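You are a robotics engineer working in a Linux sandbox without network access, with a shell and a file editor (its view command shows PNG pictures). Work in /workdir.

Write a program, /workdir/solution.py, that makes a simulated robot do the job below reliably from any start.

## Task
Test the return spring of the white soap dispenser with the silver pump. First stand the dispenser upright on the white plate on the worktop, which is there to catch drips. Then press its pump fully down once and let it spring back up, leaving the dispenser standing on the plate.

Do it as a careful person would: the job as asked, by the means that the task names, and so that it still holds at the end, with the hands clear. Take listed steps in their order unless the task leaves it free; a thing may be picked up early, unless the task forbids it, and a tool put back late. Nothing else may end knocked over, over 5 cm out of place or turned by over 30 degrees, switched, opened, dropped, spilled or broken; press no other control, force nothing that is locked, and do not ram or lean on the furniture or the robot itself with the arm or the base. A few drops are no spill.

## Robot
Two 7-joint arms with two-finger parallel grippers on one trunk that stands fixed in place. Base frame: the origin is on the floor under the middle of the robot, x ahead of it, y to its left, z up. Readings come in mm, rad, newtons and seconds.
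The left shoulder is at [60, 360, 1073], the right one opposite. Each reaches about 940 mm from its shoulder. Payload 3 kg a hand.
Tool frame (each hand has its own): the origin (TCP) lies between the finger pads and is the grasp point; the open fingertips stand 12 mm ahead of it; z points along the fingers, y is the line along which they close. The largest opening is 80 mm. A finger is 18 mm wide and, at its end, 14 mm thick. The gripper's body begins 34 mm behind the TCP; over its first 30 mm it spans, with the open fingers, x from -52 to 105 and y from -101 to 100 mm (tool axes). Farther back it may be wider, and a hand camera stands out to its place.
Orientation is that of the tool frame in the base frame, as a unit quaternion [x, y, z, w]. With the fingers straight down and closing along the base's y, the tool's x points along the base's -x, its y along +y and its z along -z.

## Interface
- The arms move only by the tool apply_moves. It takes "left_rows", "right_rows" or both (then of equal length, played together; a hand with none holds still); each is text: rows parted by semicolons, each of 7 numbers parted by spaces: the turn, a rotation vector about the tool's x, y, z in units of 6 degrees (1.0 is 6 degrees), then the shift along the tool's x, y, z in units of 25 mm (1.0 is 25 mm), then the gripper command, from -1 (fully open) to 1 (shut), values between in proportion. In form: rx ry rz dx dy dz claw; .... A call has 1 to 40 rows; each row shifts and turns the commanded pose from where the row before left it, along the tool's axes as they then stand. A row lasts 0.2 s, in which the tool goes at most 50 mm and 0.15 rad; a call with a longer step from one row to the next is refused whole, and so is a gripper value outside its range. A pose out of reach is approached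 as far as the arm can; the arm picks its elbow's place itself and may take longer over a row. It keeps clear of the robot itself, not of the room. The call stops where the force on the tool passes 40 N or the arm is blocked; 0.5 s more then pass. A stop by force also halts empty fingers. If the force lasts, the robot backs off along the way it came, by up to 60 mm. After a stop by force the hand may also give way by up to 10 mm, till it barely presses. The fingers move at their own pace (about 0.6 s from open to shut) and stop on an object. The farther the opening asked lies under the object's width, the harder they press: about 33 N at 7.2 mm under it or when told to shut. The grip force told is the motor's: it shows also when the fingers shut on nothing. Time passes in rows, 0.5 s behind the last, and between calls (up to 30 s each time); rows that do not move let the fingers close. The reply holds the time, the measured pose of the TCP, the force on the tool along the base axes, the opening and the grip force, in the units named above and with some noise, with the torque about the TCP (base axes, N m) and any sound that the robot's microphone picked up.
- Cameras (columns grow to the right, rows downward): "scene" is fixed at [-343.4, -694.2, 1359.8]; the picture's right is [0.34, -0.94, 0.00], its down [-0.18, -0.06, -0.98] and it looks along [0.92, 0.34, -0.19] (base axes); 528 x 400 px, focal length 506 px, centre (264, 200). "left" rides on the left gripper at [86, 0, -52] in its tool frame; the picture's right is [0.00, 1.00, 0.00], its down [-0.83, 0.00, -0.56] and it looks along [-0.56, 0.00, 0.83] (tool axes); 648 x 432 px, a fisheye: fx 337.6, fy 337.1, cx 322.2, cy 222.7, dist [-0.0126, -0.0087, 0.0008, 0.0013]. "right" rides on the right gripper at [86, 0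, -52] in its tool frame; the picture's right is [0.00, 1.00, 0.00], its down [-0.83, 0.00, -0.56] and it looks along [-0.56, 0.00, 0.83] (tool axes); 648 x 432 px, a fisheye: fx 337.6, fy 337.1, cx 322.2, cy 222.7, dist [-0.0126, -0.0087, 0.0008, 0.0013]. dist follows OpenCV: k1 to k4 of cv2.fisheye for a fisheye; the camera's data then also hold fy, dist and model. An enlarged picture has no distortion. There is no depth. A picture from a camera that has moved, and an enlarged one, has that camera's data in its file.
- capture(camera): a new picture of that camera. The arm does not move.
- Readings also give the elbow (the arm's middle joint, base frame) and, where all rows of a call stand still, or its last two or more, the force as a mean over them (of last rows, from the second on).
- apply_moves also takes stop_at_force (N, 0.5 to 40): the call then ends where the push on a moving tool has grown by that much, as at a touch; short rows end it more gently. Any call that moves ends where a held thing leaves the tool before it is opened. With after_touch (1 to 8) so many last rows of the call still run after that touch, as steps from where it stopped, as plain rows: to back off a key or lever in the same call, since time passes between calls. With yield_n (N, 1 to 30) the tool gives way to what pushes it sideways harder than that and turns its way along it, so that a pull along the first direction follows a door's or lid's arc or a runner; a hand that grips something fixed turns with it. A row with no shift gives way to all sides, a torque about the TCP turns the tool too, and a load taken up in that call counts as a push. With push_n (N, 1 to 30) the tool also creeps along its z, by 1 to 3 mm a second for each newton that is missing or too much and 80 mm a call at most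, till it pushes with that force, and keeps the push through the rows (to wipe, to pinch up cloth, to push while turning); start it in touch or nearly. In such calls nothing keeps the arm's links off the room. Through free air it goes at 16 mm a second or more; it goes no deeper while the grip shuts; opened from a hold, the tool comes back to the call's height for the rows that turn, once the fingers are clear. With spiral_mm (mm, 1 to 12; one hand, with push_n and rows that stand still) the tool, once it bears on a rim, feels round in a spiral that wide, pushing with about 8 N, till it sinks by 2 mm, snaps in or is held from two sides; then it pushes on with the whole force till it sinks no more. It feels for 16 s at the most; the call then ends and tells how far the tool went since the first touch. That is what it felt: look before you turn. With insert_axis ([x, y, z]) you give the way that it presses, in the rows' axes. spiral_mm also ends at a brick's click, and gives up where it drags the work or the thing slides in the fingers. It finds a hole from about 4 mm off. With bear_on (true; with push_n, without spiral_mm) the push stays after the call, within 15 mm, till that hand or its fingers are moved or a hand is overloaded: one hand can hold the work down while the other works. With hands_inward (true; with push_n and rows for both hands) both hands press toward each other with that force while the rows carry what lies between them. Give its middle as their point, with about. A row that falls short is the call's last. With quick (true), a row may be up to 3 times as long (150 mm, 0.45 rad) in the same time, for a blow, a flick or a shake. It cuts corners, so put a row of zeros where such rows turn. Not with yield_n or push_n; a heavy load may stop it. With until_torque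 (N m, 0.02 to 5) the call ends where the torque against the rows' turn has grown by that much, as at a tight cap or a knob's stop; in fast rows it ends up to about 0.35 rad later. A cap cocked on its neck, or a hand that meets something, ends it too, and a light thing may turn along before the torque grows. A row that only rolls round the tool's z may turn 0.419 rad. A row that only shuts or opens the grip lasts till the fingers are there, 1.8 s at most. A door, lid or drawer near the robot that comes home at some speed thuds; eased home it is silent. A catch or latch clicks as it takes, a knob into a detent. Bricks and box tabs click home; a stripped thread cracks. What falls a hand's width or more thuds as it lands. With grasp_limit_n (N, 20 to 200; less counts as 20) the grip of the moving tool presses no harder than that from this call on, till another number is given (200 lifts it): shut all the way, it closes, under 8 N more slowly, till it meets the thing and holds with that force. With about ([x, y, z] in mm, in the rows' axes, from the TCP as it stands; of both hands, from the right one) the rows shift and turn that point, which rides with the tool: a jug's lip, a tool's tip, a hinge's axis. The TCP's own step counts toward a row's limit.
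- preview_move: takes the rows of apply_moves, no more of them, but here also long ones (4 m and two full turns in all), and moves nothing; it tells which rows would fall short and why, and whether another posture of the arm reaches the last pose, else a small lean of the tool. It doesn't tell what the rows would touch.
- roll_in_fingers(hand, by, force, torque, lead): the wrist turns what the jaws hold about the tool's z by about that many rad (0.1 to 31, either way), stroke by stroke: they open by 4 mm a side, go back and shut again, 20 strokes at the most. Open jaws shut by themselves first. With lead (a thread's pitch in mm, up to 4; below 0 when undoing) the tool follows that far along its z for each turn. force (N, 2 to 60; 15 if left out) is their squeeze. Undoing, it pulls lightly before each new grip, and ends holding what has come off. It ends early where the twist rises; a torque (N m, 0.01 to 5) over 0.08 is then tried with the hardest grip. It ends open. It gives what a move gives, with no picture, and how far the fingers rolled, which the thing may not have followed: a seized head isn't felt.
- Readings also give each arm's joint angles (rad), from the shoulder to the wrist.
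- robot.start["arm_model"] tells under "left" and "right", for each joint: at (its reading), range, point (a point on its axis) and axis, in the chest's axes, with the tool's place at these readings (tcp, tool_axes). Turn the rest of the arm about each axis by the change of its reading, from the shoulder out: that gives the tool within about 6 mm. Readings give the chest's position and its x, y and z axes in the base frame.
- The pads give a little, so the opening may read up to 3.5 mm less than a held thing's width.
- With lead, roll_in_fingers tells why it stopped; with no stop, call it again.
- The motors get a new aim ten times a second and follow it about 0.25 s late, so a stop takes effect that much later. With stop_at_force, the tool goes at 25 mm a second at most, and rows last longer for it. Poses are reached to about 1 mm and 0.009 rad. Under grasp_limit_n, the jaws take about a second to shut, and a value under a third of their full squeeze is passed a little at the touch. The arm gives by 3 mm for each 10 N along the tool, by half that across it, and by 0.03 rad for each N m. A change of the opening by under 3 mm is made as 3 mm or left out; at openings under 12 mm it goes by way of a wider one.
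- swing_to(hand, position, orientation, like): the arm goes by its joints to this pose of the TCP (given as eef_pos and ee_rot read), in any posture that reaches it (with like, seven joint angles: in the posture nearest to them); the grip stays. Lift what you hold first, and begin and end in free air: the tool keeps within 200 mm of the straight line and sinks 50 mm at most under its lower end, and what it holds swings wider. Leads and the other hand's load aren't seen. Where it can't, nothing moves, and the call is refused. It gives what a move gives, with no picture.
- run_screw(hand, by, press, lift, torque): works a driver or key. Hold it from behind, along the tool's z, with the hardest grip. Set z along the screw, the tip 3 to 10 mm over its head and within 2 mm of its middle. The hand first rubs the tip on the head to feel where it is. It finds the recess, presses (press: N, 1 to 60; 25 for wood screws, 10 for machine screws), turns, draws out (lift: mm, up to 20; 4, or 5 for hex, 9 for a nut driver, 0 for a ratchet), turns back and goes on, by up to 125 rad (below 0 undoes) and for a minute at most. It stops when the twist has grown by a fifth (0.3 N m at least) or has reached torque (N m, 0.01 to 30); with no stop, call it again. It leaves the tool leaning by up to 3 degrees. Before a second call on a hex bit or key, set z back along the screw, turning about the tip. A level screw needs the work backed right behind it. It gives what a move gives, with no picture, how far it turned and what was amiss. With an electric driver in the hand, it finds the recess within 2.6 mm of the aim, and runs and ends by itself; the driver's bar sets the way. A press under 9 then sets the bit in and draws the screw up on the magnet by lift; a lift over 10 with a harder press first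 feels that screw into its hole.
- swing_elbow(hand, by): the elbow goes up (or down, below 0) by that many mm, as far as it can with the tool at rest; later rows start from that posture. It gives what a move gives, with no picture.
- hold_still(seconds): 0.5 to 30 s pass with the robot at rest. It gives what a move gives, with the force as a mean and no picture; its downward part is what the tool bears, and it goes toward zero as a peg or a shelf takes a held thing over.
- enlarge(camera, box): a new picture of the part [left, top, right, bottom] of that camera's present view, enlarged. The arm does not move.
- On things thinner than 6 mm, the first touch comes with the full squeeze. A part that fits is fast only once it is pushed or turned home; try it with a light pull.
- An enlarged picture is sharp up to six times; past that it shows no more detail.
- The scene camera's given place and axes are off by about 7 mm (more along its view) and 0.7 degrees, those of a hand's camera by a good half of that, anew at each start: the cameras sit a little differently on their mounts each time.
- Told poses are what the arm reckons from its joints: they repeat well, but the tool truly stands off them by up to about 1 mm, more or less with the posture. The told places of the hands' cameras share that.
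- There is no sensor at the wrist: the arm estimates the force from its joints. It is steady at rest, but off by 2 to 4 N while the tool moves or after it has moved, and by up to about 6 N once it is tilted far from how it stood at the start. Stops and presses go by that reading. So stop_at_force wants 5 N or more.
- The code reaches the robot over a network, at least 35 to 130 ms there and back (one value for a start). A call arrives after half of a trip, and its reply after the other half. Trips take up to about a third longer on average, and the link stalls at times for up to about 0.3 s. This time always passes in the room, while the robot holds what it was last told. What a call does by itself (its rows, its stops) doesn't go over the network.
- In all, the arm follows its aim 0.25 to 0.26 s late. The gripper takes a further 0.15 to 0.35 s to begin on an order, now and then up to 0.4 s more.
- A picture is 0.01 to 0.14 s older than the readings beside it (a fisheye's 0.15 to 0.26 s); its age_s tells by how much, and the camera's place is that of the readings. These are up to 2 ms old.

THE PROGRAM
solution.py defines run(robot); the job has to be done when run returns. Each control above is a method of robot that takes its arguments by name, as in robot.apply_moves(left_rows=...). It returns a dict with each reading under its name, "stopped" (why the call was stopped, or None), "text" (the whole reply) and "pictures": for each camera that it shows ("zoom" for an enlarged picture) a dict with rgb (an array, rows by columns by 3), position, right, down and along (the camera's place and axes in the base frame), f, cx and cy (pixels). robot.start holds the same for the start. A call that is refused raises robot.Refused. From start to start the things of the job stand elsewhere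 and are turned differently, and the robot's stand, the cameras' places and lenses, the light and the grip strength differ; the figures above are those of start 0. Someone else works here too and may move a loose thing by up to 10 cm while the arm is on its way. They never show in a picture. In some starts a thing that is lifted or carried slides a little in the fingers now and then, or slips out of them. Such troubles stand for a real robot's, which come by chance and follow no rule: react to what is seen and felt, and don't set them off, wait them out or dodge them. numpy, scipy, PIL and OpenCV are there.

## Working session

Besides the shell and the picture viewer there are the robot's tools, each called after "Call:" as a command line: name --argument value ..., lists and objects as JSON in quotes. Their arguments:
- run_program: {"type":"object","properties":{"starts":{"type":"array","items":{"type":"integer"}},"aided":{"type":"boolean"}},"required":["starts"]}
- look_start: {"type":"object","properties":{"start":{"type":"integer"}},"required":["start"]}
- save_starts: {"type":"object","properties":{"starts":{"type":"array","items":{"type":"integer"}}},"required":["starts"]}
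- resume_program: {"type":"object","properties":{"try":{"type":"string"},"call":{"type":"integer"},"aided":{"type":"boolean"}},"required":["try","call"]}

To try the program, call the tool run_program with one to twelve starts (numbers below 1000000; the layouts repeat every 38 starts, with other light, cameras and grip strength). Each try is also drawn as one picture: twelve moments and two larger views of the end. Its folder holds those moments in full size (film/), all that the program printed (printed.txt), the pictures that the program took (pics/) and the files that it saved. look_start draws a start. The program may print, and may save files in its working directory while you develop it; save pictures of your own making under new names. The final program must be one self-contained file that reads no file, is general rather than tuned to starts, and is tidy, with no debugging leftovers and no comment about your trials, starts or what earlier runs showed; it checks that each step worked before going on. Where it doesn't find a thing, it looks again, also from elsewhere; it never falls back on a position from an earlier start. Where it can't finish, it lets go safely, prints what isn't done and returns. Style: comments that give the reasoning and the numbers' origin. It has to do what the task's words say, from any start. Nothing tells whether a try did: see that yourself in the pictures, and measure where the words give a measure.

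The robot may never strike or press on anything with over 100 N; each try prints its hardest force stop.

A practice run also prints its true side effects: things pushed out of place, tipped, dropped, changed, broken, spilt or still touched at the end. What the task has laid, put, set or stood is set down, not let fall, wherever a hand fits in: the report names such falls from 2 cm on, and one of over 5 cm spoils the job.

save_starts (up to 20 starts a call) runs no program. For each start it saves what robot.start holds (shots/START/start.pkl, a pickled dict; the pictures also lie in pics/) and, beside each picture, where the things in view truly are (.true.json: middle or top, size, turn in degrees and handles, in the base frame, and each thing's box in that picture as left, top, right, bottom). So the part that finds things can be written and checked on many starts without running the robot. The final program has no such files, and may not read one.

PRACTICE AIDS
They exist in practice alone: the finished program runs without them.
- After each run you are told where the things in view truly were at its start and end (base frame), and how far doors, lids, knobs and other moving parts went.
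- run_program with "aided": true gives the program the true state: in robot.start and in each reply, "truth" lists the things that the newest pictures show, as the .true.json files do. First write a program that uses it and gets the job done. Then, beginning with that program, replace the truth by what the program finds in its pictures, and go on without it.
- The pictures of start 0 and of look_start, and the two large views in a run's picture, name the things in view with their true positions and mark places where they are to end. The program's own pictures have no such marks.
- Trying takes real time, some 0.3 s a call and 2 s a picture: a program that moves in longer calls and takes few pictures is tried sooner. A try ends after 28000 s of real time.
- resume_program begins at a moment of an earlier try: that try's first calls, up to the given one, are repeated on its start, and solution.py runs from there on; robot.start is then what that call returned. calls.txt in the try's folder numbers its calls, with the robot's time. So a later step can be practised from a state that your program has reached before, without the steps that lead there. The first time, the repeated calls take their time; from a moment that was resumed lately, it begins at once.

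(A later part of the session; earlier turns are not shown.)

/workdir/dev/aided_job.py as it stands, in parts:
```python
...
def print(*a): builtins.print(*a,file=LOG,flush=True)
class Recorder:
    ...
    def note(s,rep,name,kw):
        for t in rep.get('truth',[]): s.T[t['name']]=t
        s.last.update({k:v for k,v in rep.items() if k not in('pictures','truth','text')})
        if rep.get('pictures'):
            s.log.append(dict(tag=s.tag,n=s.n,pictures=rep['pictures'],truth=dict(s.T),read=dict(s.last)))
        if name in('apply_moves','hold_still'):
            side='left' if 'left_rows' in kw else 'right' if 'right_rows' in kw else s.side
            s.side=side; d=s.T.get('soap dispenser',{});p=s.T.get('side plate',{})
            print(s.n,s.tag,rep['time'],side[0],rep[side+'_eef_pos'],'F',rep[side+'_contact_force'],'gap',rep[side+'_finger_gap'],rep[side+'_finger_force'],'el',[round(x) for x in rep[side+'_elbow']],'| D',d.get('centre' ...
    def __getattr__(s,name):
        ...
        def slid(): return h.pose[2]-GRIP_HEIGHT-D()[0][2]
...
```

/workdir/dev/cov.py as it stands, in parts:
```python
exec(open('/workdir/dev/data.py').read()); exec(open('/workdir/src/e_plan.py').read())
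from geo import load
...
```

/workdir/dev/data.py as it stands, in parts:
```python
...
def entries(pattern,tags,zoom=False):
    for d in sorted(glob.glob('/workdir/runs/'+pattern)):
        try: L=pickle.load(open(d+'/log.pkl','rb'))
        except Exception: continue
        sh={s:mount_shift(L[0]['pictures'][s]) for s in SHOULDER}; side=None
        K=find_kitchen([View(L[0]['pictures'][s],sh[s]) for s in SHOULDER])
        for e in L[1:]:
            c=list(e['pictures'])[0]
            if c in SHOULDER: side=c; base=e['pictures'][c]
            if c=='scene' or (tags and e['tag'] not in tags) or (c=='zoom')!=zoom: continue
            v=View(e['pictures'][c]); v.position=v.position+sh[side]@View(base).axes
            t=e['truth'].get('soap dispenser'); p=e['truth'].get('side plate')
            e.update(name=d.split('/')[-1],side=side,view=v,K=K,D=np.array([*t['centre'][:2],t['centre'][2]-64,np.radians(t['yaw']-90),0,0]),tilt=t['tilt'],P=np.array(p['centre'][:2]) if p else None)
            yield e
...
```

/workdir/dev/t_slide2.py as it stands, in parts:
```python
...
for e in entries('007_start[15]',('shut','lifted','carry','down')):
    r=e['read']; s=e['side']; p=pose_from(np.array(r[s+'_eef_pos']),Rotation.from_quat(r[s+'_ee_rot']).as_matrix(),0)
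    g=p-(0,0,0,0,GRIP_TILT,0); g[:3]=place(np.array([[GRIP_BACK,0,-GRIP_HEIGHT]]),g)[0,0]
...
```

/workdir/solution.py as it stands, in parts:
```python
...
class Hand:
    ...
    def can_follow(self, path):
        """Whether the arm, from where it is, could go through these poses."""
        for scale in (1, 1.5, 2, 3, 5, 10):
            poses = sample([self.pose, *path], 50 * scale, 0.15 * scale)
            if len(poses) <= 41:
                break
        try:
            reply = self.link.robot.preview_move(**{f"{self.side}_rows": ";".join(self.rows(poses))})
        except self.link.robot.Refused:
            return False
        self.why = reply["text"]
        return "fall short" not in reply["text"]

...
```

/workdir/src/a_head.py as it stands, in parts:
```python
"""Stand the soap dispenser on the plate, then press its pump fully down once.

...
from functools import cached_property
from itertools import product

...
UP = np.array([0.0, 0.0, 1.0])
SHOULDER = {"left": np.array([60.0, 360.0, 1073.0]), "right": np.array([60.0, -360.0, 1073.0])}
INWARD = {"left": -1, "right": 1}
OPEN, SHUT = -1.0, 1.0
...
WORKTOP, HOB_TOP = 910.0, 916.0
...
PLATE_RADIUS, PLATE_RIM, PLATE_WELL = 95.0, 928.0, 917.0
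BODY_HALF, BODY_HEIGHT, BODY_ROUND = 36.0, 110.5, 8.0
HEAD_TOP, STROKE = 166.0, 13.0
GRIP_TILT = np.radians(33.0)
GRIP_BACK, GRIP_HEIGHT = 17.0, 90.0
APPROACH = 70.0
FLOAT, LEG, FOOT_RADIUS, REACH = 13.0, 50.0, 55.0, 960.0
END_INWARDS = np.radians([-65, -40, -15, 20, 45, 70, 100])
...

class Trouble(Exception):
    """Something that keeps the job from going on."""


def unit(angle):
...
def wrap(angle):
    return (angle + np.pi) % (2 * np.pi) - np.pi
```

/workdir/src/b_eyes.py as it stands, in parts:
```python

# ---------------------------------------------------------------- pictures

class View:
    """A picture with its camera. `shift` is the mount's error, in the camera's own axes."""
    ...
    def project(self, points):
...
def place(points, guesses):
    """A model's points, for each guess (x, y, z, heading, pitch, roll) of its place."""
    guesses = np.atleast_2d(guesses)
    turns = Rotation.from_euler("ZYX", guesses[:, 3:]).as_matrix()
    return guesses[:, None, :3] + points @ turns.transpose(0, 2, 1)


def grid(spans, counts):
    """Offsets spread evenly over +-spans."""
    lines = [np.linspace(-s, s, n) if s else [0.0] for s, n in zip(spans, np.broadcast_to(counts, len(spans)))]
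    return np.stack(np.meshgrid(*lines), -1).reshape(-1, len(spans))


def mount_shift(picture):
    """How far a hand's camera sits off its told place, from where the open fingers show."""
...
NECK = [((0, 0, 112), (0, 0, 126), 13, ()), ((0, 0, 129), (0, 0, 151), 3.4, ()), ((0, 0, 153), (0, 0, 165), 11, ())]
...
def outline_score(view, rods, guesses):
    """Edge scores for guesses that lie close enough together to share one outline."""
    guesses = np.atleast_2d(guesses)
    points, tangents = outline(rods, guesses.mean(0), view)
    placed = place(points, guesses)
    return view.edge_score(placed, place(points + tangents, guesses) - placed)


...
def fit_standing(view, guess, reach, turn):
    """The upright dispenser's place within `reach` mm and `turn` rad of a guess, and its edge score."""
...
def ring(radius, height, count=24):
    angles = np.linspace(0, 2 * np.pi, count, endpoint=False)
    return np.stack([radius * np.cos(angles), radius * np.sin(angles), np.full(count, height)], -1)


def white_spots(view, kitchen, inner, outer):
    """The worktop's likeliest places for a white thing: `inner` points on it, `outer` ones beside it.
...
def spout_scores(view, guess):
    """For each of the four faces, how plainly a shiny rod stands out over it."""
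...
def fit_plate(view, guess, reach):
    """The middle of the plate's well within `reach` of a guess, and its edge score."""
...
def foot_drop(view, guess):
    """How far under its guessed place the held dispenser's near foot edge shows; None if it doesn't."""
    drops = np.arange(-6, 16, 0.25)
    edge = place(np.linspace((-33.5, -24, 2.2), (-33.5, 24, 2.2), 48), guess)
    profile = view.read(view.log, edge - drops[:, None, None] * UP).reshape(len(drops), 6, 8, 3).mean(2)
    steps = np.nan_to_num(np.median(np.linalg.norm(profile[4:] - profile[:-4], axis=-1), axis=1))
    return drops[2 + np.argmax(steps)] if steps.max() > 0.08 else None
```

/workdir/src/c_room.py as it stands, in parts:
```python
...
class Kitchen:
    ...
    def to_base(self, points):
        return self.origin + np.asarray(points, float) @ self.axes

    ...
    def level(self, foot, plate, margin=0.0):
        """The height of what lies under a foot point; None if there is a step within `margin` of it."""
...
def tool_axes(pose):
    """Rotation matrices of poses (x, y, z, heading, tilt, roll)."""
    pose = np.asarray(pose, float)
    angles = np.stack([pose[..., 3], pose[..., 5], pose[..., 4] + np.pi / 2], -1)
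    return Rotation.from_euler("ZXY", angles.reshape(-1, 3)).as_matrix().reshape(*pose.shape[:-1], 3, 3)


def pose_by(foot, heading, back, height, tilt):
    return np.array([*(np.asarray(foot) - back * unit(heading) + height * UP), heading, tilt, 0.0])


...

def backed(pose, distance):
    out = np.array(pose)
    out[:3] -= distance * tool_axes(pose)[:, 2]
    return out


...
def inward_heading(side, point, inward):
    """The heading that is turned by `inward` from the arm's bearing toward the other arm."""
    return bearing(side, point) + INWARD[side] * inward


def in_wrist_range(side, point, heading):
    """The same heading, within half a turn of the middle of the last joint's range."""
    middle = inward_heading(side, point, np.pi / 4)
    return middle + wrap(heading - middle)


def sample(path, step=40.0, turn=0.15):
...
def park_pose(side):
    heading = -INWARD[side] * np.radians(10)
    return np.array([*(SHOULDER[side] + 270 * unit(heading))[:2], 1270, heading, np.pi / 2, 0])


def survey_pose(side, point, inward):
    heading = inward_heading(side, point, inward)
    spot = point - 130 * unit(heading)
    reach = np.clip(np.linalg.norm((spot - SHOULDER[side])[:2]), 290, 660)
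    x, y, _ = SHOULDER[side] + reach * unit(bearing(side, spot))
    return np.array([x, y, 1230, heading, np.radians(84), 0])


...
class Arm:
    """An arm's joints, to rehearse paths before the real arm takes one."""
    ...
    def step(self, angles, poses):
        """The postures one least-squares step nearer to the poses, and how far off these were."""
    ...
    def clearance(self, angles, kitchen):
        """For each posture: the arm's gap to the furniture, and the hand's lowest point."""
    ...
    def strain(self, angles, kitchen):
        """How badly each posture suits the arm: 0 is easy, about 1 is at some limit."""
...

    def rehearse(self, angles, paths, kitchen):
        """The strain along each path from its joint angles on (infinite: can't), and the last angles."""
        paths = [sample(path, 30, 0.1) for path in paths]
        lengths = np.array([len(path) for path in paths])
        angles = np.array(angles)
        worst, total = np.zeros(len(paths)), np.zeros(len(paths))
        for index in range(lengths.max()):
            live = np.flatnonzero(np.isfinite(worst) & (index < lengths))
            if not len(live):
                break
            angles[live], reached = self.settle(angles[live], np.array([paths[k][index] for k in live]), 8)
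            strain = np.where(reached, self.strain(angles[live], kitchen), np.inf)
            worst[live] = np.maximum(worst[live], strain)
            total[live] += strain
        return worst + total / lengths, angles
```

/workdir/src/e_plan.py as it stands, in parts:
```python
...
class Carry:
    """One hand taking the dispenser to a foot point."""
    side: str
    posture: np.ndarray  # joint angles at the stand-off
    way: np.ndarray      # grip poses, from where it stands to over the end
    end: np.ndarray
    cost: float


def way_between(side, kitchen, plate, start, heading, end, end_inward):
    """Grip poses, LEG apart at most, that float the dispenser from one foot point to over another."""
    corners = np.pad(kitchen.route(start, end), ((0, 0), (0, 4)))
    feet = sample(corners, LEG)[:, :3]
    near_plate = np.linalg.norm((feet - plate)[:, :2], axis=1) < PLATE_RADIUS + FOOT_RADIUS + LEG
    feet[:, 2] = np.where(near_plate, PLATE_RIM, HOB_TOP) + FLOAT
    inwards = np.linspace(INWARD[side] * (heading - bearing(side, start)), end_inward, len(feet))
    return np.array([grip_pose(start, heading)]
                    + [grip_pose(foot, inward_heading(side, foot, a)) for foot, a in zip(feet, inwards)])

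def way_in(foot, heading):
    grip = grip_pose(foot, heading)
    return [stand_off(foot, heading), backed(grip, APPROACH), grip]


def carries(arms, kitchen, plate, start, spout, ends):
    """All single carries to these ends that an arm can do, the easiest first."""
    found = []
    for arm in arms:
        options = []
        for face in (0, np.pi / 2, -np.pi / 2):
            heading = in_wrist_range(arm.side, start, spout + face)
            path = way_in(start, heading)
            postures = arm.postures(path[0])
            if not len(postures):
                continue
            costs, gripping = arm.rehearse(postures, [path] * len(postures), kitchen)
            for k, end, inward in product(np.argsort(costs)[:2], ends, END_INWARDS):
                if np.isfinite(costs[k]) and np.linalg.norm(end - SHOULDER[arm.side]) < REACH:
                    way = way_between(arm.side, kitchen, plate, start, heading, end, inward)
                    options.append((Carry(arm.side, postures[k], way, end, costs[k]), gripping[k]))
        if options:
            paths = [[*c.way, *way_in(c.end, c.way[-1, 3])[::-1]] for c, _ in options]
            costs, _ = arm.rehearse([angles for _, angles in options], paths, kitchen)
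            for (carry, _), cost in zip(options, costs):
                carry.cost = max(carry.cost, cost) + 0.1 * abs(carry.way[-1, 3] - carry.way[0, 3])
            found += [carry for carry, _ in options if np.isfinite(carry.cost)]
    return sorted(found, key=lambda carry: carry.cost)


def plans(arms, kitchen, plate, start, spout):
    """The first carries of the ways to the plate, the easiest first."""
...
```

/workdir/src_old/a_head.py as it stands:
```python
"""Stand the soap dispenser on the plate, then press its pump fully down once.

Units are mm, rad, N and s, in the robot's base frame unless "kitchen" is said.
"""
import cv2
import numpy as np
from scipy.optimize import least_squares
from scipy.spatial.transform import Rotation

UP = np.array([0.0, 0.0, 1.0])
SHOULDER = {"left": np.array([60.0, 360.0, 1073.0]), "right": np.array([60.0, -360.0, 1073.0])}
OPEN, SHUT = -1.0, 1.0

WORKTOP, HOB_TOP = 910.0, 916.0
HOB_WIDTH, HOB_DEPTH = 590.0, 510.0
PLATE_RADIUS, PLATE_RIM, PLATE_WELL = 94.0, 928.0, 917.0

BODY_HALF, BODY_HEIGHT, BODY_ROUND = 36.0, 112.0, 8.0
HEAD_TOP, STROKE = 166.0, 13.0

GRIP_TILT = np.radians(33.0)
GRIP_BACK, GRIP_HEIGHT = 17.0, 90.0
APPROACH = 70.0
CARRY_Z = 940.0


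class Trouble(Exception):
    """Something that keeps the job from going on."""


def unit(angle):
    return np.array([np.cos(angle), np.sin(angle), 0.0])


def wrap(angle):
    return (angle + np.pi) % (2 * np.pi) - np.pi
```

```bash
cd /workdir; cat > src/d_hand.py <<'E'


# ---------------------------------------------------------------- moving

class Hand:
    """One arm with its gripper and camera. `readings` is shared by both and always the newest."""

    def __init__(self, robot, readings, side):
        self.robot, self.readings, self.side = robot, readings, side
        self.arm = Arm(side, robot.start)
        self.shift = mount_shift(robot.start["pictures"][side])
        self.claw = OPEN

    def call(self, control, **arguments):
        reply = getattr(self.robot, control)(**arguments)
        self.readings.update(reply)
        return reply

    def read(self, name):
        return np.array(self.readings[f"{self.side}_{name}"], float)

    @property
    def pose(self):
        position = self.read("eef_pos")
        heading, roll, pitch = Rotation.from_quat(self.read("ee_rot")).as_euler("ZXY")
        return np.array([*position, in_wrist_range(self.side, position, heading), wrap(pitch - np.pi / 2), roll])

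    def is_at(self, pose):
        off = self.pose - pose
        return np.linalg.norm(off[:3]) < 8 and np.abs(wrap(off[3:])).max() < 0.06

    def look(self):
        return View(self.call("capture", camera=self.side)["pictures"][self.side], self.shift)

    def zoom(self, view, point, radius):
        """An enlarged picture of what lies within `radius` mm of a point in the present view."""
        half = view.focal * radius / np.linalg.norm(point - view.position)
        middle = view.project(point).clip(half, view.size - half)
        box = [int(x) for x in (*(middle - half), *(middle + half))]
        enlarged = View(self.call("enlarge", camera=self.side, box=box)["pictures"]["zoom"])
        enlarged.position = view.position
        return enlarged

    def rows(self, poses):
        """The rows that lead from each pose to the next."""
        axes = tool_axes(poses)
        back = axes[:-1].transpose(0, 2, 1)
        turns = Rotation.from_matrix(back @ axes[1:]).as_rotvec() / np.radians(6)
        shifts = np.einsum("nij,nj->ni", back, np.diff(poses[:, :3], axis=0)) / 25
        return {f"{self.side}_rows": ";".join(" ".join(f"{x:.4f}" for x in (*turn, *shift, self.claw))
                                              for turn, shift in zip(turns, shifts))}

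    def play(self, poses, still=2, **options):
        """Run through the poses and come to rest; why the call was stopped, or None."""
        return self.call("apply_moves", **self.rows(np.array([*poses] + [poses[-1]] * still)), **options)["stopped"]

    def go(self, *path, step=30.0, turn=0.1, **options):
        """Go straight from pose to pose; whether the hand got to the last one."""
        poses = sample([self.pose, *path], step, turn)
        for first in range(0, len(poses) - 1, 38):
            part = poses[first:first + 39]
            if self.play(part, **options) or not self.is_at(part[-1]):
                return False
        return True

    def can_follow(self, path):
        """Whether the robot itself expects to get through these poses from where it is."""
        poses = sample([self.pose, *path])
        poses = poses[np.linspace(0, len(poses) - 1, min(len(poses), 41)).round().astype(int)]
        try:
            return "fall short" not in self.robot.preview_move(**self.rows(poses))["text"]
        except self.robot.Refused:
            return False

    def swing(self, kitchen, pose, posture):
        """Swing by the joints, if that keeps off the furniture and above the dispenser."""
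        gap, lowest = self.arm.clearance(np.linspace(self.read("joint angles"), posture, 40), kitchen)
        if gap.min() < min(25, gap[0] - 2, gap[-1] - 2) or lowest.min() < SAFE_HEIGHT:
            return False
        try:
            self.call("swing_to", hand=self.side, position=pose[:3].tolist(), like=posture.tolist(),
                      orientation=Rotation.from_matrix(tool_axes(pose)).as_quat().tolist())
        except self.robot.Refused:
            return False
        return self.is_at(pose)

    def park(self, kitchen):
        """Draw the empty hand back in front of its shoulder."""
        pose = park_pose(self.side)
        if not self.is_at(pose) and not self.swing(kitchen, pose, self.arm.easiest(pose, kitchen)):
            self.go(pose)

    def fly(self, kitchen, pose, posture):
        """Bring the empty hand to a pose above the things, if need be by way of its parking place."""
        if self.swing(kitchen, pose, posture):
            return True
        self.park(kitchen)
        return self.swing(kitchen, pose, posture)

    def set_claw(self, claw):
        """Six rows and the half second behind them cover the gripper's delay and its 0.6 s of travel."""
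        self.claw = claw
        self.play([self.pose], still=6)

    @property
    def holds_body(self):
        return self.claw == SHUT and abs(self.read("finger_gap") - 2 * BODY_HALF + 1) < 4
E
cat > src/f_job.py <<'E'


# ---------------------------------------------------------------- the job

class Job:
    def __init__(self, robot):
        self.robot = robot
        readings = dict(robot.start)
        self.hands = {side: Hand(robot, readings, side) for side in SHOULDER}
        self.kitchen = None
        self.plate = None      # the middle of the plate's well
        self.dispenser = None  # the middle of its foot, its heading, pitch and roll
        self.on_plate = self.pressed = False
        self.beyond_reach = set()

    def do(self):
        self.find_kitchen()
        for _ in range(ROUNDS):
            self.find_plate()
            self.find_dispenser()
            self.on_plate = np.linalg.norm((self.dispenser[:3] - self.plate)[:2]) < CENTRED
            if not self.on_plate:
                self.carry()
            elif not self.pressed:
                self.press()
            else:
                return
        raise Trouble(f"{ROUNDS} rounds were not enough")

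    # ------------------------------------------------------------ finding

    def find_kitchen(self):
        views = [View(self.robot.start["pictures"][side], hand.shift) for side, hand in self.hands.items()]
        self.kitchen = find_kitchen(views)
        for inward in (0.2, 0.7, -0.3):
            if self.kitchen is None:
                for hand in self.hands.values():
                    hand.go(park_pose(hand.side) + (0, 0, 0, INWARD[hand.side] * inward, 0, 0))
                self.kitchen = find_kitchen([hand.look() for hand in self.hands.values()])
        if self.kitchen is None:
            raise Trouble("the worktop with the hob isn't seen")

    def nearest_hand(self, point):
        return min(self.hands.values(), key=lambda hand: np.linalg.norm(point - SHOULDER[hand.side]))

    def bring_out(self, hand, pose, posture):
        """Only one arm is over the worktop at a time, so that neither hinders the other."""
        for other in self.hands.values():
            if other is not hand:
                other.park(self.kitchen)
        return hand.fly(self.kitchen, pose, posture)

    def views(self, last, sweep=()):
        """Pictures from above: of a thing's last place from three sides, then along the worktop."""
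        aims = [] if last is None else [(last[:3], inward) for inward in SURVEY_INWARDS]
        aims += [(self.kitchen.to_base((80, v, WORKTOP)), inward) for inward in SURVEY_INWARDS for v in sweep]
        for point, inward in aims:
            hand = self.nearest_hand(point)
            pose = survey_pose(hand.side, point, inward)
            posture = hand.arm.easiest(pose, self.kitchen)
            if posture is not None and self.bring_out(hand, pose, posture):
                yield hand, point, hand.look()

    def find_plate(self):
        for _, point, view in self.views(self.plate, SWEEP):
            middle, score = fit_plate(view, point, 190)
            note("plate", middle, score)
            if score > PLATE_SEEN:
                self.plate = middle
                return
        raise Trouble("the plate isn't seen")

    def find_dispenser(self):
        inner = np.vstack([ring(30, z, 8) for z in (4, 40, 72, 106)])
        outer = np.array([(0, y, z) for y in (-56, 56) for z in (10, 40, 70, 100)]
                         + [(x, y, z) for x, z in ((52, 0), (-52, 110)) for y in (-30, -15, 15, 30)])
        for _, _, view in self.views(self.dispenser, SWEEP[::-1]):
            last = [] if self.dispenser is None else [self.dispenser[:3]]
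            for spot in chain(last, white_spots(view, self.kitchen, inner, outer)):
                guess = np.array([*spot[:2], self.kitchen.level(spot, self.plate), 0, 0, 0])
                guess, score = fit_standing(view, guess, 16, np.pi / 4)
                note("disp", guess, score)
                if score > DISPENSER_SEEN:
                    self.dispenser = guess
                    return
        raise Trouble("the dispenser isn't seen standing")

    def find_spout(self):
        """Turn the dispenser's heading to its spout's; the square body leaves four to choose from."""
        scores = np.zeros(4)
        for hand, point, view in self.views(self.dispenser):
            view = hand.zoom(view, point + 90 * UP, 130)
            guess, score = fit_standing(view, self.dispenser, 8, 0.15)
            note("zoom", guess, score)
            if score < STILL_SEEN:
                return False
            self.dispenser = guess
            scores += spout_scores(view, guess)
            note("spout", scores)
            if scores.max() > max(0.1, 2 * np.sort(scores)[-2]):
                break
        self.dispenser[3] += np.argmax(scores) * np.pi / 2
        return True

    # ------------------------------------------------------------ carrying

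    def carry(self):
        """One try at taking the dispenser to the plate, or to where an arm can take it on from."""
        if not self.find_spout():
            return
        foot, spout = self.dispenser[:3], self.dispenser[3]
        options = plans([hand.arm for hand in self.hands.values()], self.kitchen, self.plate, foot, spout)
        for carry in [option for option in options if option.key not in self.beyond_reach][:12]:
            hand = self.hands[carry.side]
            path = way_in(foot, carry.way[0, 3])
            note("plan", carry.side, carry.cost, carry.end, np.degrees(carry.inward))
            if self.bring_out(hand, path[0], carry.posture) and hand.can_follow([*path, *carry.way, *carry.way_out]):
                break
        else:
            raise Trouble("no arm can take the dispenser where it stands")
        if self.close_in(hand, carry):
            hand.set_claw(SHUT)
            if hand.holds_body:
                self.haul(hand, carry)
            self.let_go(hand)

    def close_in(self, hand, carry):
        """Bring the open fingers round the body. It would tip before a push is felt, so look at each step."""
        guess = np.array([*self.dispenser[:3], carry.way[0, 3], 0, 0])
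        trail = []
        for share in (1 / 3, 2 / 3, 1, 1.43, 2, None):
            guess, score = fit_standing(hand.look(), guess, 8, 0 if trail else 0.08)
            note("close", share, guess, score)
            if score < STILL_SEEN:
                break
            self.dispenser = guess
            if share is None:
                return True
            trail.append(hand.pose)
            pose = [np.interp(share, (0, 1, 2), line) for line in np.transpose(way_in(guess[:3], guess[3]))]
            if not hand.go(np.array(pose), step=5, turn=0.05, stop_at_force=8):
                self.beyond_reach.add(carry.key)
                break
        hand.go(*trail[::-1], step=15)
        return False

    def haul(self, hand, carry):
        """Float the held dispenser to the carry's end and set it down; after a mishap, on a flat place."""
        way = way_between(hand.side, self.kitchen, self.plate, self.dispenser[:3], self.dispenser[3],
                          carry.end, carry.inward)
        gripped = foot_drop(hand.look(), held(hand.pose)) or 0.0
        slide = 0.0
        for index in range(1, len(way)):
            arrived = hand.go(raised(way[index], slide), step=12, turn=0.06)
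            drop = foot_drop(hand.look(), held(hand.pose))
            note("haul", index, arrived, drop, gripped)
            if not hand.holds_body:
                return
            if drop is None or drop - gripped > MOST_SLIDE:
                self.set_down(hand)
                if self.kitchen.level(held(hand.pose)[:3], self.plate, FOOT_RADIUS) is not None:
                    return
                hand.set_claw(OPEN)
                hand.go(raised(way[index], -FLOAT), step=3, stop_at_force=7)
                hand.set_claw(SHUT)
                slide = 0.0
                break
            if not arrived:
                self.beyond_reach.add(carry.key)
                break
            slide = max(drop - gripped, 0.0)
        else:
            height = self.set_down(hand) - slide
            note("down", height, carry.end)
            if height < carry.end[2] + 5:
                return
        back = []
        for pose in way[index:0:-1]:
            back.append(raised(pose, slide))
            foot = held(pose)[:3]
            if (self.kitchen.level(foot, self.plate, FOOT_RADIUS) is not None
                    and np.linalg.norm(foot - self.plate) > PLATE_RADIUS + FOOT_RADIUS + MOVED_BY):
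                break
        hand.go(*back, step=12, turn=0.06)
        self.set_down(hand)

    def set_down(self, hand):
        """Lower the dispenser till it bears; the height of its foot then, had it not slid."""
        foot = held(hand.pose)[:3]
        hand.go(raised(hand.pose, self.kitchen.level(foot, self.plate) - 6 - foot[2]), step=3, stop_at_force=7)
        return held(hand.pose)[2]

    def let_go(self, hand):
        """Open, and leave the way that the fingers come in."""
        hand.set_claw(OPEN)
        self.dispenser = held(hand.pose)
        _, clear, _ = way = way_in(self.dispenser[:3], self.dispenser[3])
        hand.go(clear, step=10)
        hand.go(way[0], step=20)

    # ------------------------------------------------------------ pressing

    def press(self):
        """Press the pump's head with the shut fingertips, straight down, and let it come up again."""
        hand = self.nearest_hand(self.dispenser[:3])
        for heading, tilt, posture in presses(hand.arm, self.kitchen, self.dispenser[:3])[:6]:
            touch = touch_pose(self.dispenser[:3], heading, tilt)
            note("pressplan", touch)
            if (self.bring_out(hand, raised(touch, 60), posture)
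                    and hand.can_follow([raised(touch, -STROKE - 5)])):
                break
        else:
            raise Trouble("no arm reaches the pump")
        for height in (34, 8):
            guess, score = fit_standing(hand.look(), self.dispenser, 8, 0.08)
            note("prepress", guess, score)
            if score < STILL_SEEN:
                hand.go(raised(touch, 60))
                return
            self.dispenser = guess
            touch = touch_pose(guess[:3], heading, tilt)
            hand.go(raised(touch, height), step=5, stop_at_force=8)
        hand.set_claw(SHUT)
        depth = self.stroke(hand, touch)
        note("stroke", depth)
        hand.go(raised(touch, 8), step=3)
        hand.go(raised(touch, 60), step=15)
        hand.set_claw(OPEN)
        if depth is not None:
            self.pressed = True
            if depth < STROKE - 4:
                raise Trouble(f"the pump went down by only {depth:.0f} of its {STROKE:.0f} mm")
            sunk = head_sunk(hand.look(), self.dispenser)
            note("sunk", sunk)
            if sunk > STROKE / 2:
                raise Trouble("the pump has not sprung back up")

    def stroke(self, hand, touch):
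        """Push in 2 mm steps till the pump bottoms; how deep that was, or None if nothing was met."""
        depths = [-np.inf] * 2
        while depths[-1] < STROKE + 6 and len(depths) < 40:
            stopped = hand.play([touch, raised(touch, -2)])
            depths.append(touch[2] - hand.pose[2])
            if stopped or (depths[-1] > STROKE - 4 and depths[-1] - depths[-3] < 0.6):
                return max(depths)
        return None

    def withdraw(self):
        """Leave nothing in the fingers and both hands well clear."""
        for hand in self.hands.values():
            if hand.holds_body:
                self.set_down(hand)
                self.let_go(hand)
            if self.kitchen is not None:
                hand.park(self.kitchen)


def run(robot):
    job = Job(robot)
    try:
        job.do()
        print("Done: the dispenser stands on the plate; its pump was pressed once and sprang back.")
    except (Trouble, robot.Refused) as why:
        left = ["standing the dispenser on the plate"] * (not job.on_plate) + ["pressing the pump"] * (not job.pressed)
        print(f"Not done: {' and '.join(left) or 'the last check'}: {why}.")
    job.withdraw()
E
python - <<'E'
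import re
s=open('src/a_head.py').read()
s=s.replace("from itertools import product","from itertools import chain, product")
s=s.replace("GRIP_BACK, GRIP_HEIGHT = 17.0, 90.0","GRIP_BACK, GRIP_HEIGHT = 17.0, 86.0")
s=s.replace("13.0, 50.0, 55.0, 960.0","13.0, 40.0, 55.0, 960.0")
s=s.replace("\n\n\nclass Trouble","""
SAFE_HEIGHT = 1090.0
ROUNDS, CENTRED, MOST_SLIDE, MOVED_BY = 16, 20.0, 8.0, 100.0
SURVEY_INWARDS = np.radians([25, 70, -25])
SWEEP = (490, 250, 0, -250, -690, -470)
PLATE_SEEN, DISPENSER_SEEN, STILL_SEEN = 0.2, 0.36, 0.25


class Trouble""")
open('src/a_head.py','w').write(s)
s=open('src/c_room.py').read()
s=s.replace('''def backed(pose, distance):''','''def held(pose):
    """The dispenser's place (foot, heading, pitch, roll) in a hand at this pose."""
    guess = pose - (0, 0, 0, 0, GRIP_TILT, 0)
    guess[:3] = place(np.array([[GRIP_BACK, 0, -GRIP_HEIGHT]]), guess)[0, 0]
    return guess


def touch_pose(foot, heading, tilt):
    """The pose in which the shut fingertips' lower edge, at (9, 0, 12) in the tool, lies on the pump's middle."""
    sin, cos = np.sin(tilt), np.cos(tilt)
    return pose_by(foot, heading, 12 * cos - 9 * sin, HEAD_TOP + 12 * sin + 9 * cos, tilt)


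def raised(pose, height):
    return pose + (0, 0, height, 0, 0, 0)


def backed(pose, distance):''')
s=s.replace('''    def rehearse(self''','''    def easiest(self, pose, kitchen):
        """The posture that suits a pose best; None if none reaches it."""
        postures = self.postures(pose)
        strains = self.strain(postures, kitchen) if len(postures) else [np.inf]
        return postures[np.argmin(strains)] if np.isfinite(min(strains)) else None

    def rehearse(self''')
open('src/c_room.py','w').write(s)
s=open('src/e_plan.py').read()
s=s.replace('''    end: np.ndarray
    cost: float
''','''    end: np.ndarray
    inward: float        # the hand's heading there, against the arm's bearing
    cost: float

    @property
    def way_out(self):
        return way_in(self.end, self.way[-1, 3])[::-1]

    @property
    def key(self):
        """The same for carries that differ only by what measuring anew changes."""
        return self.side, self.inward, *np.round(self.end / 100), round(self.way[0, 3])
''')
s=s.replace("way, end, costs[k])","way, end, inward, costs[k])").replace("*way_in(c.end, c.way[-1, 3])[::-1]]","*c.way_out]")
s+='''

def presses(arm, kitchen, foot):
    """Headings, tilts and postures for pressing the pump: the easiest and steepest first."""
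    options = []
    for tilt, inward in product(np.radians([82, 72, 60]), np.radians([-30, 20, 50, 80])):
        touch = touch_pose(foot, inward_heading(arm.side, foot, inward), tilt)
        posture = arm.easiest(raised(touch, 60), kitchen)
        if posture is not None:
            cost = arm.rehearse([posture], [[raised(touch, 60), raised(touch, -STROKE - 5)]], kitchen)[0][0]
            options.append((cost - tilt, touch[3], tilt, posture))
    return [option[1:] for option in sorted(options, key=lambda option: option[0]) if np.isfinite(option[0])]
'''
open('src/e_plan.py','w').write(s)
s=open('src/b_eyes.py').read()
s+='''

def head_sunk(view, guess):
    """How far under its top the pump's head shows, in mm."""
    depths = np.arange(-2, STROKE + 1)
    guesses = guess + grid((1.5, 1.5, 0, 0, 0, 0), 5)
    scores = [outline_score(view, NECK[2:], guesses - (0, 0, depth, 0, 0, 0)).max() for depth in depths]
    return depths[np.argmax(scores)]
'''
open('src/b_eyes.py','w').write(s)
E
cat > dev/rec.py <<'E'


import pickle, builtins, traceback
LOG = open('log.txt', 'w')
REC = None
def fmt(x):
    if isinstance(x, np.ndarray) and x.shape == (6,): return str([*x[:3].round(1).tolist(), *np.degrees(x[3:]).round(1).tolist()])
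    if isinstance(x, np.ndarray): return str(x.round(2).tolist())
    return f"{x:.2f}" if isinstance(x, (float, np.floating)) else str(x)
def note(*a):
    builtins.print('  #', *map(fmt, a), file=LOG, flush=True)
    if REC.log: REC.log[-1].setdefault('tag', a[0]); REC.log[-1].setdefault('notes', []).append(a)
class Recorder:
    def __init__(s, robot):
        s.r = robot; s.start = robot.start; s.Refused = robot.Refused; s.log = []; s.T = {}; s.n = 0; s.last = dict(robot.start); s.side = 'left'; s.rec(robot.start, 'start', {})
    def rec(s, rep, name, kw):
        for t in rep.get('truth', []): s.T[t['name']] = t
        s.last.update({k: v for k, v in rep.items() if k not in ('pictures', 'truth', 'text')})
        if rep.get('pictures'):
            s.log.append(dict(n=s.n, pictures=rep['pictures'], truth=dict(s.T), read=dict(s.last)))
        if name == 'preview_move': builtins.print(s.n, 'preview', rep['text'][:200].replace('\n', ' '), file=LOG, flush=True)
        elif name != 'start':
            side = s.side = 'left' if 'left_rows' in kw else 'right' if 'right_rows' in kw else kw.get('hand', kw.get('camera', s.side))
            d = s.T.get('soap dispenser', {}); p = s.T.get('side plate', {}); r = s.last
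            builtins.print(s.n, name[:5], r['time'], side[0], r[side + '_eef_pos'], 'F', r[side + '_contact_force'], 'gap', r[side + '_finger_gap'], '| D', d.get('centre'), d.get('yaw'), d.get('tilt'), 'P', p.get('centre', [0])[:2], 'pump', s.T.get('soap pump', {}).get('now'), rep.get('stopped') or '', rep.get('sound', ''), file=LOG, flush=True)
    def __getattr__(s, name):
        def f(**kw):
            s.n += 1
            try: rep = getattr(s.r, name)(**kw)
            except s.Refused as e: builtins.print(s.n, name, 'REFUSED', e, file=LOG, flush=True); raise
            s.rec(rep, name, kw); return rep
        return f
_run = run
def run(robot):
    global REC
    REC = Recorder(robot)
    try: _run(REC)
    except Exception: traceback.print_exc(file=LOG); LOG.flush(); raise
    finally: pickle.dump(REC.log, open('log.pkl', 'wb'))
E
cat > dev/build.sh <<'E'
#!/bin/bash
# dev build: with logging
cd /workdir; cat src/a_head.py src/b_eyes.py src/c_room.py src/d_hand.py src/e_plan.py src/f_job.py dev/rec.py > solution.py; python -c "import ast;ast.parse(open('solution.py').read())"
E
chmod +x dev/build.sh; dev/build.sh; grep -h -m2 "^no " runs/007*/log.txt | cut -c1-400 | head -3; df -h /workdir | tail -1; du -sh runs
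```

```text
/dev/vda        252G  2.0G   80G   3% /
436M	runs
```

Call:
run_program --starts '[38,40]' --aided true

```text
start 38: the program ran to its end; ended at 535 s after 400 calls; force stops 0; side effects: none; picture: runs/010_start38/film.png
truly, at the start (base frame, mm): soap dispenser middle [699.0, -719.0, 974.0], turned -97.0 degrees; side plate middle [703.0, 301.0, 919.0], turned 10.0 degrees; soap pump middle [687.0, -717.0, 1067.0], slid to -0.0 (shut 0.0, open 13.0)
truly, at the end (base frame, mm): soap dispenser middle [701.0, 302.0, 981.0], turned 30.0 degrees; side plate middle [703.0, 301.0, 919.0], turned 10.0 degrees; soap pump middle [707.0, 292.0, 1074.0], slid to -0.0 (shut 0.0, open 13.0)
truly, parts that move: soap pump slides from 0 (shut) to 13 (open) mm: -0 at the start, -0 to 13 on the way, -0 at the end; kettle lid turns from 0 (shut) to 80 (open) degrees: -0 at the start, -0 to -0 on the way, -0 at the end; hob power key slides from 0 (shut) to 2 (open) mm: -0 at the start, -0 to -0 on the way, -0 at the end; cutlery drawer slides from 0 (shut) to 404 (open) mm: 0 at the start, 0 to 0 on the way, 0 at the end; hob plus key slides from 0 (shut) to 2 (open) mm: -0 at the start, -0 to -0 on the way, -0 at the end; hob minus key slides from 0 (shut) to 2 (open) mm: -0 at the start, -0 to -0 on the way, -0 at the end; spare socket switch turns from 0 (shut) to 16 (open) degrees: 0 at the start, 0 to 0 on the way, 0 at the end; oven temperature dial turns from 0 (shut) to 250 (open) degrees: 0 at the start, 0 to 0 on the way, 0 at the end
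Done: the dispenser stands on the plate; its pump was pressed once and sprang back.

start 40: the program ran to its end; ended at 427 s after 241 calls; force stops 0; side effects: none; picture: runs/010_start40/film.png
truly, at the start (base frame, mm): soap dispenser middle [767.0, 47.0, 974.0], turned 73.0 degrees; side plate middle [206.0, 774.0, 919.0], turned 45.0 degrees; soap pump middle [779.0, 44.0, 1067.0], slid to -0.0 (shut 0.0, open 13.0)
truly, at the end (base frame, mm): soap dispenser middle [767.0, 47.0, 974.0], turned 73.0 degrees; side plate middle [206.0, 774.0, 919.0], turned 45.0 degrees; soap pump middle [779.0, 44.0, 1067.0], slid to -0.0 (shut 0.0, open 13.0); front right ring key middle [501.0, 433.0, 916.0], slid to -0.0 (shut 0.0, open 2.0); back left ring key middle [536.0, 397.0, 916.0], slid to -0.0 (shut 0.0, open 2.0); back right ring key middle [571.0, 362.0, 916.0], slid to -0.0 (shut 0.0, open 2.0)
truly, parts that move: soap pump slides from 0 (shut) to 13 (open) mm: -0 at the start, -0 to -0 on the way, -0 at the end; kettle lid turns from 0 (shut) to 80 (open) degrees: -0 at the start, -0 to -0 on the way, -0 at the end; front left ring key slides from 0 (shut) to 2 (open) mm: -0 at the start, -0 to -0 on the way, -0 at the end; front right ring key slides from 0 (shut) to 2 (open) mm: -0 at the start, -0 to -0 on the way, -0 at the end; back left ring key slides from 0 (shut) to 2 (open) mm: -0 at the start, -0 to -0 on the way, -0 at the end; back right ring key slides from 0 (shut) to 2 (open) mm: -0 at the start, -0 to -0 on the way, -0 at the end; hob power key slides from 0 (shut) to 2 (open) mm: -0 at the start, -0 to -0 on the way, -0 at the end; hob plus key slides from 0 (shut) to 2 (open) mm: -0 at the start, -0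 to -0 on the way, -0 at the end
Not done: standing the dispenser on the plate and pressing the pump: 16 rounds were not enough.
```

```bash
cd /workdir; grep -E "#|preview|REFUSED" runs/010_start38/log.txt | grep -v haul | cut -c1-150 | head -70; grep haul runs/010_start38/log.txt | awk '{printf "%s:%s ",$3,$5} END{print ""}'
```

```text
  # plate [701.48, 304.16, 917.0] 0.69
  # disp [698.4, -720.6, 910.0, -7.6, 0.0, 0.0] 0.51
  # zoom [697.3, -719.5, 910.0, -6.1, 0.0, 0.0] 0.58
  # spout [0.0, 0.0, 0.38, 0.0]
  # plan right 1.00 [701.48, 304.16, 917.0] -15.00
11 preview every row is in reach
  # close 0.33 [698.9, -717.3, 910.0, -96.3, 0.0, 0.0] 0.44
  # close 0.67 [698.9, -717.8, 910.0, -96.3, 0.0, 0.0] 0.43
  # close 1 [698.4, -720.4, 910.0, -96.3, 0.0, 0.0] 0.44
  # close 1.43 [698.4, -720.9, 910.0, -96.3, 0.0, 0.0] 0.46
  # close 2 [698.4, -720.4, 910.0, -96.3, 0.0, 0.0] 0.40
  # close None [701.1, -726.3, 910.0, -96.3, 0.0, 0.0] 0.23
  # plate [701.48, 301.95, 917.0] 0.76
  # disp [696.3, -720.4, 910.0, -6.0, 0.0, 0.0] 0.54
  # zoom [697.9, -718.2, 910.0, -5.4, 0.0, 0.0] 0.54
  # spout [0.03, 0.0, 0.37, 0.0]
  # plan right 1.01 [701.48, 301.95, 917.0] -15.00
34 preview every row is in reach
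  # close 0.33 [699.0, -717.1, 910.0, -96.5, 0.0, 0.0] 0.50
  # close 0.67 [699.0, -717.6, 910.0, -96.5, 0.0, 0.0] 0.42
  # close 1 [698.5, -720.7, 910.0, -96.5, 0.0, 0.0] 0.41
  # close 1.43 [698.0, -721.2, 910.0, -96.5, 0.0, 0.0] 0.43
  # close 2 [698.5, -720.1, 910.0, -96.5, 0.0, 0.0] 0.40
  # close None [698.0, -719.5, 910.0, -96.5, 0.0, 0.0] 0.22
  # plate [702.22, 302.68, 917.0] 0.74
  # disp [697.5, -720.1, 910.0, -7.8, 0.0, 0.0] 0.54
  # zoom [698.0, -718.5, 910.0, -7.3, 0.0, 0.0] 0.58
  # spout [0.0, 0.0, 0.4, 0.0]
  # plan right 0.99 [702.22, 302.68, 917.0] -15.00
57 preview every row is in reach
  # close 0.33 [699.1, -716.9, 910.0, -96.3, 0.0, 0.0] 0.47
  # close 0.67 [699.1, -717.4, 910.0, -96.3, 0.0, 0.0] 0.40
  # close 1 [698.6, -718.9, 910.0, -96.3, 0.0, 0.0] 0.40
  # close 1.43 [698.1, -721.0, 910.0, -96.3, 0.0, 0.0] 0.48
  # close 2 [698.6, -720.0, 910.0, -96.3, 0.0, 0.0] 0.43
  # close None [700.2, -727.5, 910.0, -96.3, 0.0, 0.0] 0.22
  # plate [702.22, 302.68, 917.0] 0.74
  # disp [697.5, -720.5, 910.0, -6.9, 0.0, 0.0] 0.53
  # zoom [698.0, -718.4, 910.0, -6.4, 0.0, 0.0] 0.60
  # spout [0.0, 0.0, 0.35, 0.0]
  # plan right 1.00 [702.22, 302.68, 917.0] -15.00
80 preview every row is in reach
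  # close 0.33 [699.6, -717.3, 910.0, -96.3, 0.0, 0.0] 0.50
  # close 0.67 [699.1, -717.3, 910.0, -96.3, 0.0, 0.0] 0.42
  # close 1 [698.6, -718.8, 910.0, -96.3, 0.0, 0.0] 0.36
  # close 1.43 [698.1, -721.4, 910.0, -96.3, 0.0, 0.0] 0.45
  # close 2 [698.6, -720.3, 910.0, -96.3, 0.0, 0.0] 0.42
  # close None [700.2, -726.7, 910.0, -96.3, 0.0, 0.0] 0.22
  # plate [702.95, 301.2, 917.0] 0.73
  # disp [697.0, -720.3, 910.0, -6.9, 0.0, 0.0] 0.54
  # zoom [698.1, -718.7, 910.0, -7.3, 0.0, 0.0] 0.60
  # spout [0.0, 0.0, 0.36, 0.0]
  # plan right 0.99 [702.95, 301.2, 917.0] -15.00
103 preview every row is in reach
  # close 0.33 [698.7, -717.6, 910.0, -97.2, 0.0, 0.0] 0.46
  # close 0.67 [698.7, -718.1, 910.0, -97.2, 0.0, 0.0] 0.41
  # close 1 [698.2, -720.7, 910.0, -97.2, 0.0, 0.0] 0.38
  # close 1.43 [698.2, -720.7, 910.0, -97.2, 0.0, 0.0] 0.46
  # close 2 [698.2, -720.2, 910.0, -97.2, 0.0, 0.0] 0.40
  # close None [700.3, -726.1, 910.0, -97.2, 0.0, 0.0] 0.23
  # plate [702.22, 301.94, 917.0] 0.75
  # disp [697.7, -719.7, 910.0, -6.9, 0.0, 0.0] 0.53
  # zoom [698.2, -718.6, 910.0, -7.3, 0.0, 0.0] 0.58
  # spout [0.0, 0.0, 0.4, 0.0]
  # plan right 0.99 [702.22, 301.94, 917.0] -15.00
126 preview every row is in reach
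  # close 0.33 [698.7, -717.0, 910.0, -96.6, 0.0, 0.0] 0.48
  # close 0.67 [698.7, -717.5, 910.0, -96.6, 0.0, 0.0] 0.43
  # close 1 [698.7, -720.2, 910.0, -96.6, 0.0, 0.0] 0.41
  # close 1.43 [698.7, -720.7, 910.0, -96.6, 0.0, 0.0] 0.47
1:3.25 2:3.25 3:3.25 4:3.50 5:3.50 6:3.25 7:2.25 8:3.25 9:3.25 10:3.00 11:3.25 12:3.25 13:3.25 14:3.50 15:3.50 16:3.25 17:3.75 18:3.50 19:3.75 20:4.00 21:3.75 22:3.50 23:3.50 24:3.75 25:4.00 26:4.25 27:4.00 28:4.25 
```

```bash
cd /workdir; head -48 runs/010_start40/log.txt | cut -c1-170
```

```text
1 swing 2.6 r [325.6, -407.4, 1269.9] F [0.5, 1.4, 0.0] gap 80.0 | D [767.0, 47.0, 974.0] 73.0 0 P [206.0, 774.0] pump -0.0  
2 swing 6.6 l [139.5, 658.1, 1229.9] F [-0.8, -0.1, 0.4] gap 80.0 | D [767.0, 47.0, 974.0] 73.0 0 P [206.0, 774.0] pump -0.0  
3 captu 6.6 l [139.5, 658.1, 1229.9] F [-0.8, -0.1, 0.4] gap 80.0 | D [767.0, 47.0, 974.0] 73.0 0 P [206.0, 774.0] pump -0.0  
  # plate [204.22, 761.66, 917.0] 0.76
4 swing 11.7 l [326.2, 406.7, 1269.8] F [-0.5, -0.4, 1.0] gap 80.0 | D [767.0, 47.0, 974.0] 73.0 0 P [206.0, 774.0] pump -0.0  
5 swing 14.3 l [697.9, 190.1, 1229.5] F [0.9, -1.0, -0.7] gap 80.0 | D [767.0, 47.0, 974.0] 73.0 0 P [206.0, 774.0] pump -0.0  
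6 captu 14.3 l [697.9, 190.1, 1229.5] F [0.9, -1.0, -0.7] gap 80.0 | D [767.0, 47.0, 974.0] 73.0 0 P [206.0, 774.0] pump -0.0  
  # disp [758.2, 42.7, 910.0, -11.3, 0.0, 0.0] 0.41
7 swing 15.9 l [673.2, 141.5, 1230.1] F [-0.8, -1.1, -0.8] gap 80.0 | D [767.0, 47.0, 974.0] 73.0 0 P [206.0, 774.0] pump -0.0  
8 captu 15.9 l [673.2, 141.5, 1230.1] F [-0.8, -1.1, -0.8] gap 80.0 | D [767.0, 47.0, 974.0] 73.0 0 P [206.0, 774.0] pump -0.0  
9 enlar 15.9 l [673.2, 141.5, 1230.1] F [-0.8, -1.1, -0.8] gap 80.0 | D [767.0, 47.0, 974.0] 73.0 0 P [206.0, 774.0] pump -0.0  
  # zoom [758.2, 47.5, 910.0, -16.6, 0.0, 0.0] 0.54
  # spout [0.5, 0.0, 0.07, 0.02]
  # plan left 3.30 [204.22, 761.66, 917.0] -40.00
10 swing 22.0 l [676.3, 71.1, 1124.9] F [0.1, -2.3, -0.2] gap 80.0 | D [767.0, 47.0, 974.0] 73.0 0 P [206.0, 774.0] pump -0.0  
11 preview every row is in reach
12 captu 22.0 l [676.3, 71.1, 1124.9] F [0.1, -2.3, -0.2] gap 80.0 | D [767.0, 47.0, 974.0] 73.0 0 P [206.0, 774.0] pump -0.0  
  # close 0.33 [756.6, 43.8, 910.0, -17.3, 0.0, 0.0] 0.38
13 apply 24.6 l [678.5, 68.6, 1095.2] F [0.5, -2.6, -1.0] gap 80.0 | D [767.0, 47.0, 974.0] 73.0 0 P [206.0, 774.0] pump -0.0  
14 captu 24.6 l [678.5, 68.6, 1095.2] F [0.5, -2.6, -1.0] gap 80.0 | D [767.0, 47.0, 974.0] 73.0 0 P [206.0, 774.0] pump -0.0  
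  # close 0.67 [759.7, 43.3, 910.0, -17.3, 0.0, 0.0] 0.24
15 apply 26.2 l [676.5, 71.0, 1124.1] F [0.2, -3.2, -1.7] gap 80.0 | D [767.0, 47.0, 974.0] 73.0 0 P [206.0, 774.0] pump -0.0  
16 swing 28.9 l [325.6, 407.4, 1270.2] F [-0.2, 0.3, 0.6] gap 80.0 | D [767.0, 47.0, 974.0] 73.0 0 P [206.0, 774.0] pump -0.0  
17 swing 32.9 l [112.2, 669.4, 1229.9] F [-2.4, -2.6, -0.2] gap 80.0 | D [767.0, 47.0, 974.0] 73.0 0 P [206.0, 774.0] pump -0.0  
18 captu 32.9 l [112.2, 669.4, 1229.9] F [-2.4, -2.6, -0.2] gap 80.0 | D [767.0, 47.0, 974.0] 73.0 0 P [206.0, 774.0] pump -0.0  
  # plate [205.69, 761.66, 917.0] 0.74
19 swing 38.1 l [325.9, 406.8, 1270.4] F [0.4, -0.4, 0.1] gap 80.0 | D [767.0, 47.0, 974.0] 73.0 0 P [206.0, 774.0] pump -0.0  
20 swing 41.4 l [671.0, 143.2, 1230.0] F [-1.9, 0.6, -0.9] gap 80.0 | D [767.0, 47.0, 974.0] 73.0 0 P [206.0, 774.0] pump -0.0  
21 captu 41.4 l [671.0, 143.2, 1230.0] F [-1.9, 0.6, -0.9] gap 80.0 | D [767.0, 47.0, 974.0] 73.0 0 P [206.0, 774.0] pump -0.0  
  # disp [757.7, 48.0, 910.0, -16.3, 0.0, 0.0] 0.50
22 swing 43.7 l [672.6, 146.0, 1229.9] F [-0.6, -0.3, 0.1] gap 80.0 | D [767.0, 47.0, 974.0] 73.0 0 P [206.0, 774.0] pump -0.0  
23 captu 43.7 l [672.6, 146.0, 1229.9] F [-0.6, -0.3, 0.1] gap 80.0 | D [767.0, 47.0, 974.0] 73.0 0 P [206.0, 774.0] pump -0.0  
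24 enlar 43.7 l [672.6, 146.0, 1229.9] F [-0.6, -0.3, 0.1] gap 80.0 | D [767.0, 47.0, 974.0] 73.0 0 P [206.0, 774.0] pump -0.0  
  # zoom [758.2, 48.0, 910.0, -16.7, 0.0, 0.0] 0.54
  # spout [0.49, 0.0, 0.06, 0.02]
  # plan left 3.24 [205.69, 761.66, 917.0] -40.00
25 swing 50.4 l [676.5, 72.0, 1125.2] F [0.2, -1.4, -2.4] gap 80.0 | D [767.0, 47.0, 974.0] 73.0 0 P [206.0, 774.0] pump -0.0  
26 preview every row is in reach
27 captu 50.4 l [676.5, 72.0, 1125.2] F [0.2, -1.4, -2.4] gap 80.0 | D [767.0, 47.0, 974.0] 73.0 0 P [206.0, 774.0] pump -0.0  
  # close 0.33 [757.1, 43.7, 910.0, -16.9, 0.0, 0.0] 0.38
28 apply 53.0 l [678.8, 67.7, 1094.5] F [-1.7, -2.2, -2.6] gap 80.0 | D [767.0, 47.0, 974.0] 73.0 0 P [206.0, 774.0] pump -0.0  
29 captu 53.0 l [678.8, 67.7, 1094.5] F [-1.7, -2.2, -2.6] gap 80.0 | D [767.0, 47.0, 974.0] 73.0 0 P [206.0, 774.0] pump -0.0  
  # close 0.67 [759.2, 43.7, 910.0, -16.9, 0.0, 0.0] 0.25
30 apply 54.7 l [676.7, 72.3, 1124.9] F [1.6, -2.1, -2.2] gap 80.0 | D [767.0, 47.0, 974.0] 73.0 0 P [206.0, 774.0] pump -0.0  
31 swing 57.3 l [325.6, 407.2, 1269.4] F [-0.4, 1.3, -0.7] gap 80.0 | D [767.0, 47.0, 974.0] 73.0 0 P [206.0, 774.0] pump -0.0  
32 swing 61.3 l [113.8, 669.1, 1229.8] F [-0.8, 0.2, 1.2] gap 80.0 | D [767.0, 47.0, 974.0] 73.0 0 P [206.0, 774.0] pump -0.0  
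33 captu 61.3 l [113.8, 669.1, 1229.8] F [-0.8, 0.2, 1.2] gap 80.0 | D [767.0, 47.0, 974.0] 73.0 0 P [206.0, 774.0] pump -0.0  
  # plate [205.69, 761.66, 917.0] 0.72
```

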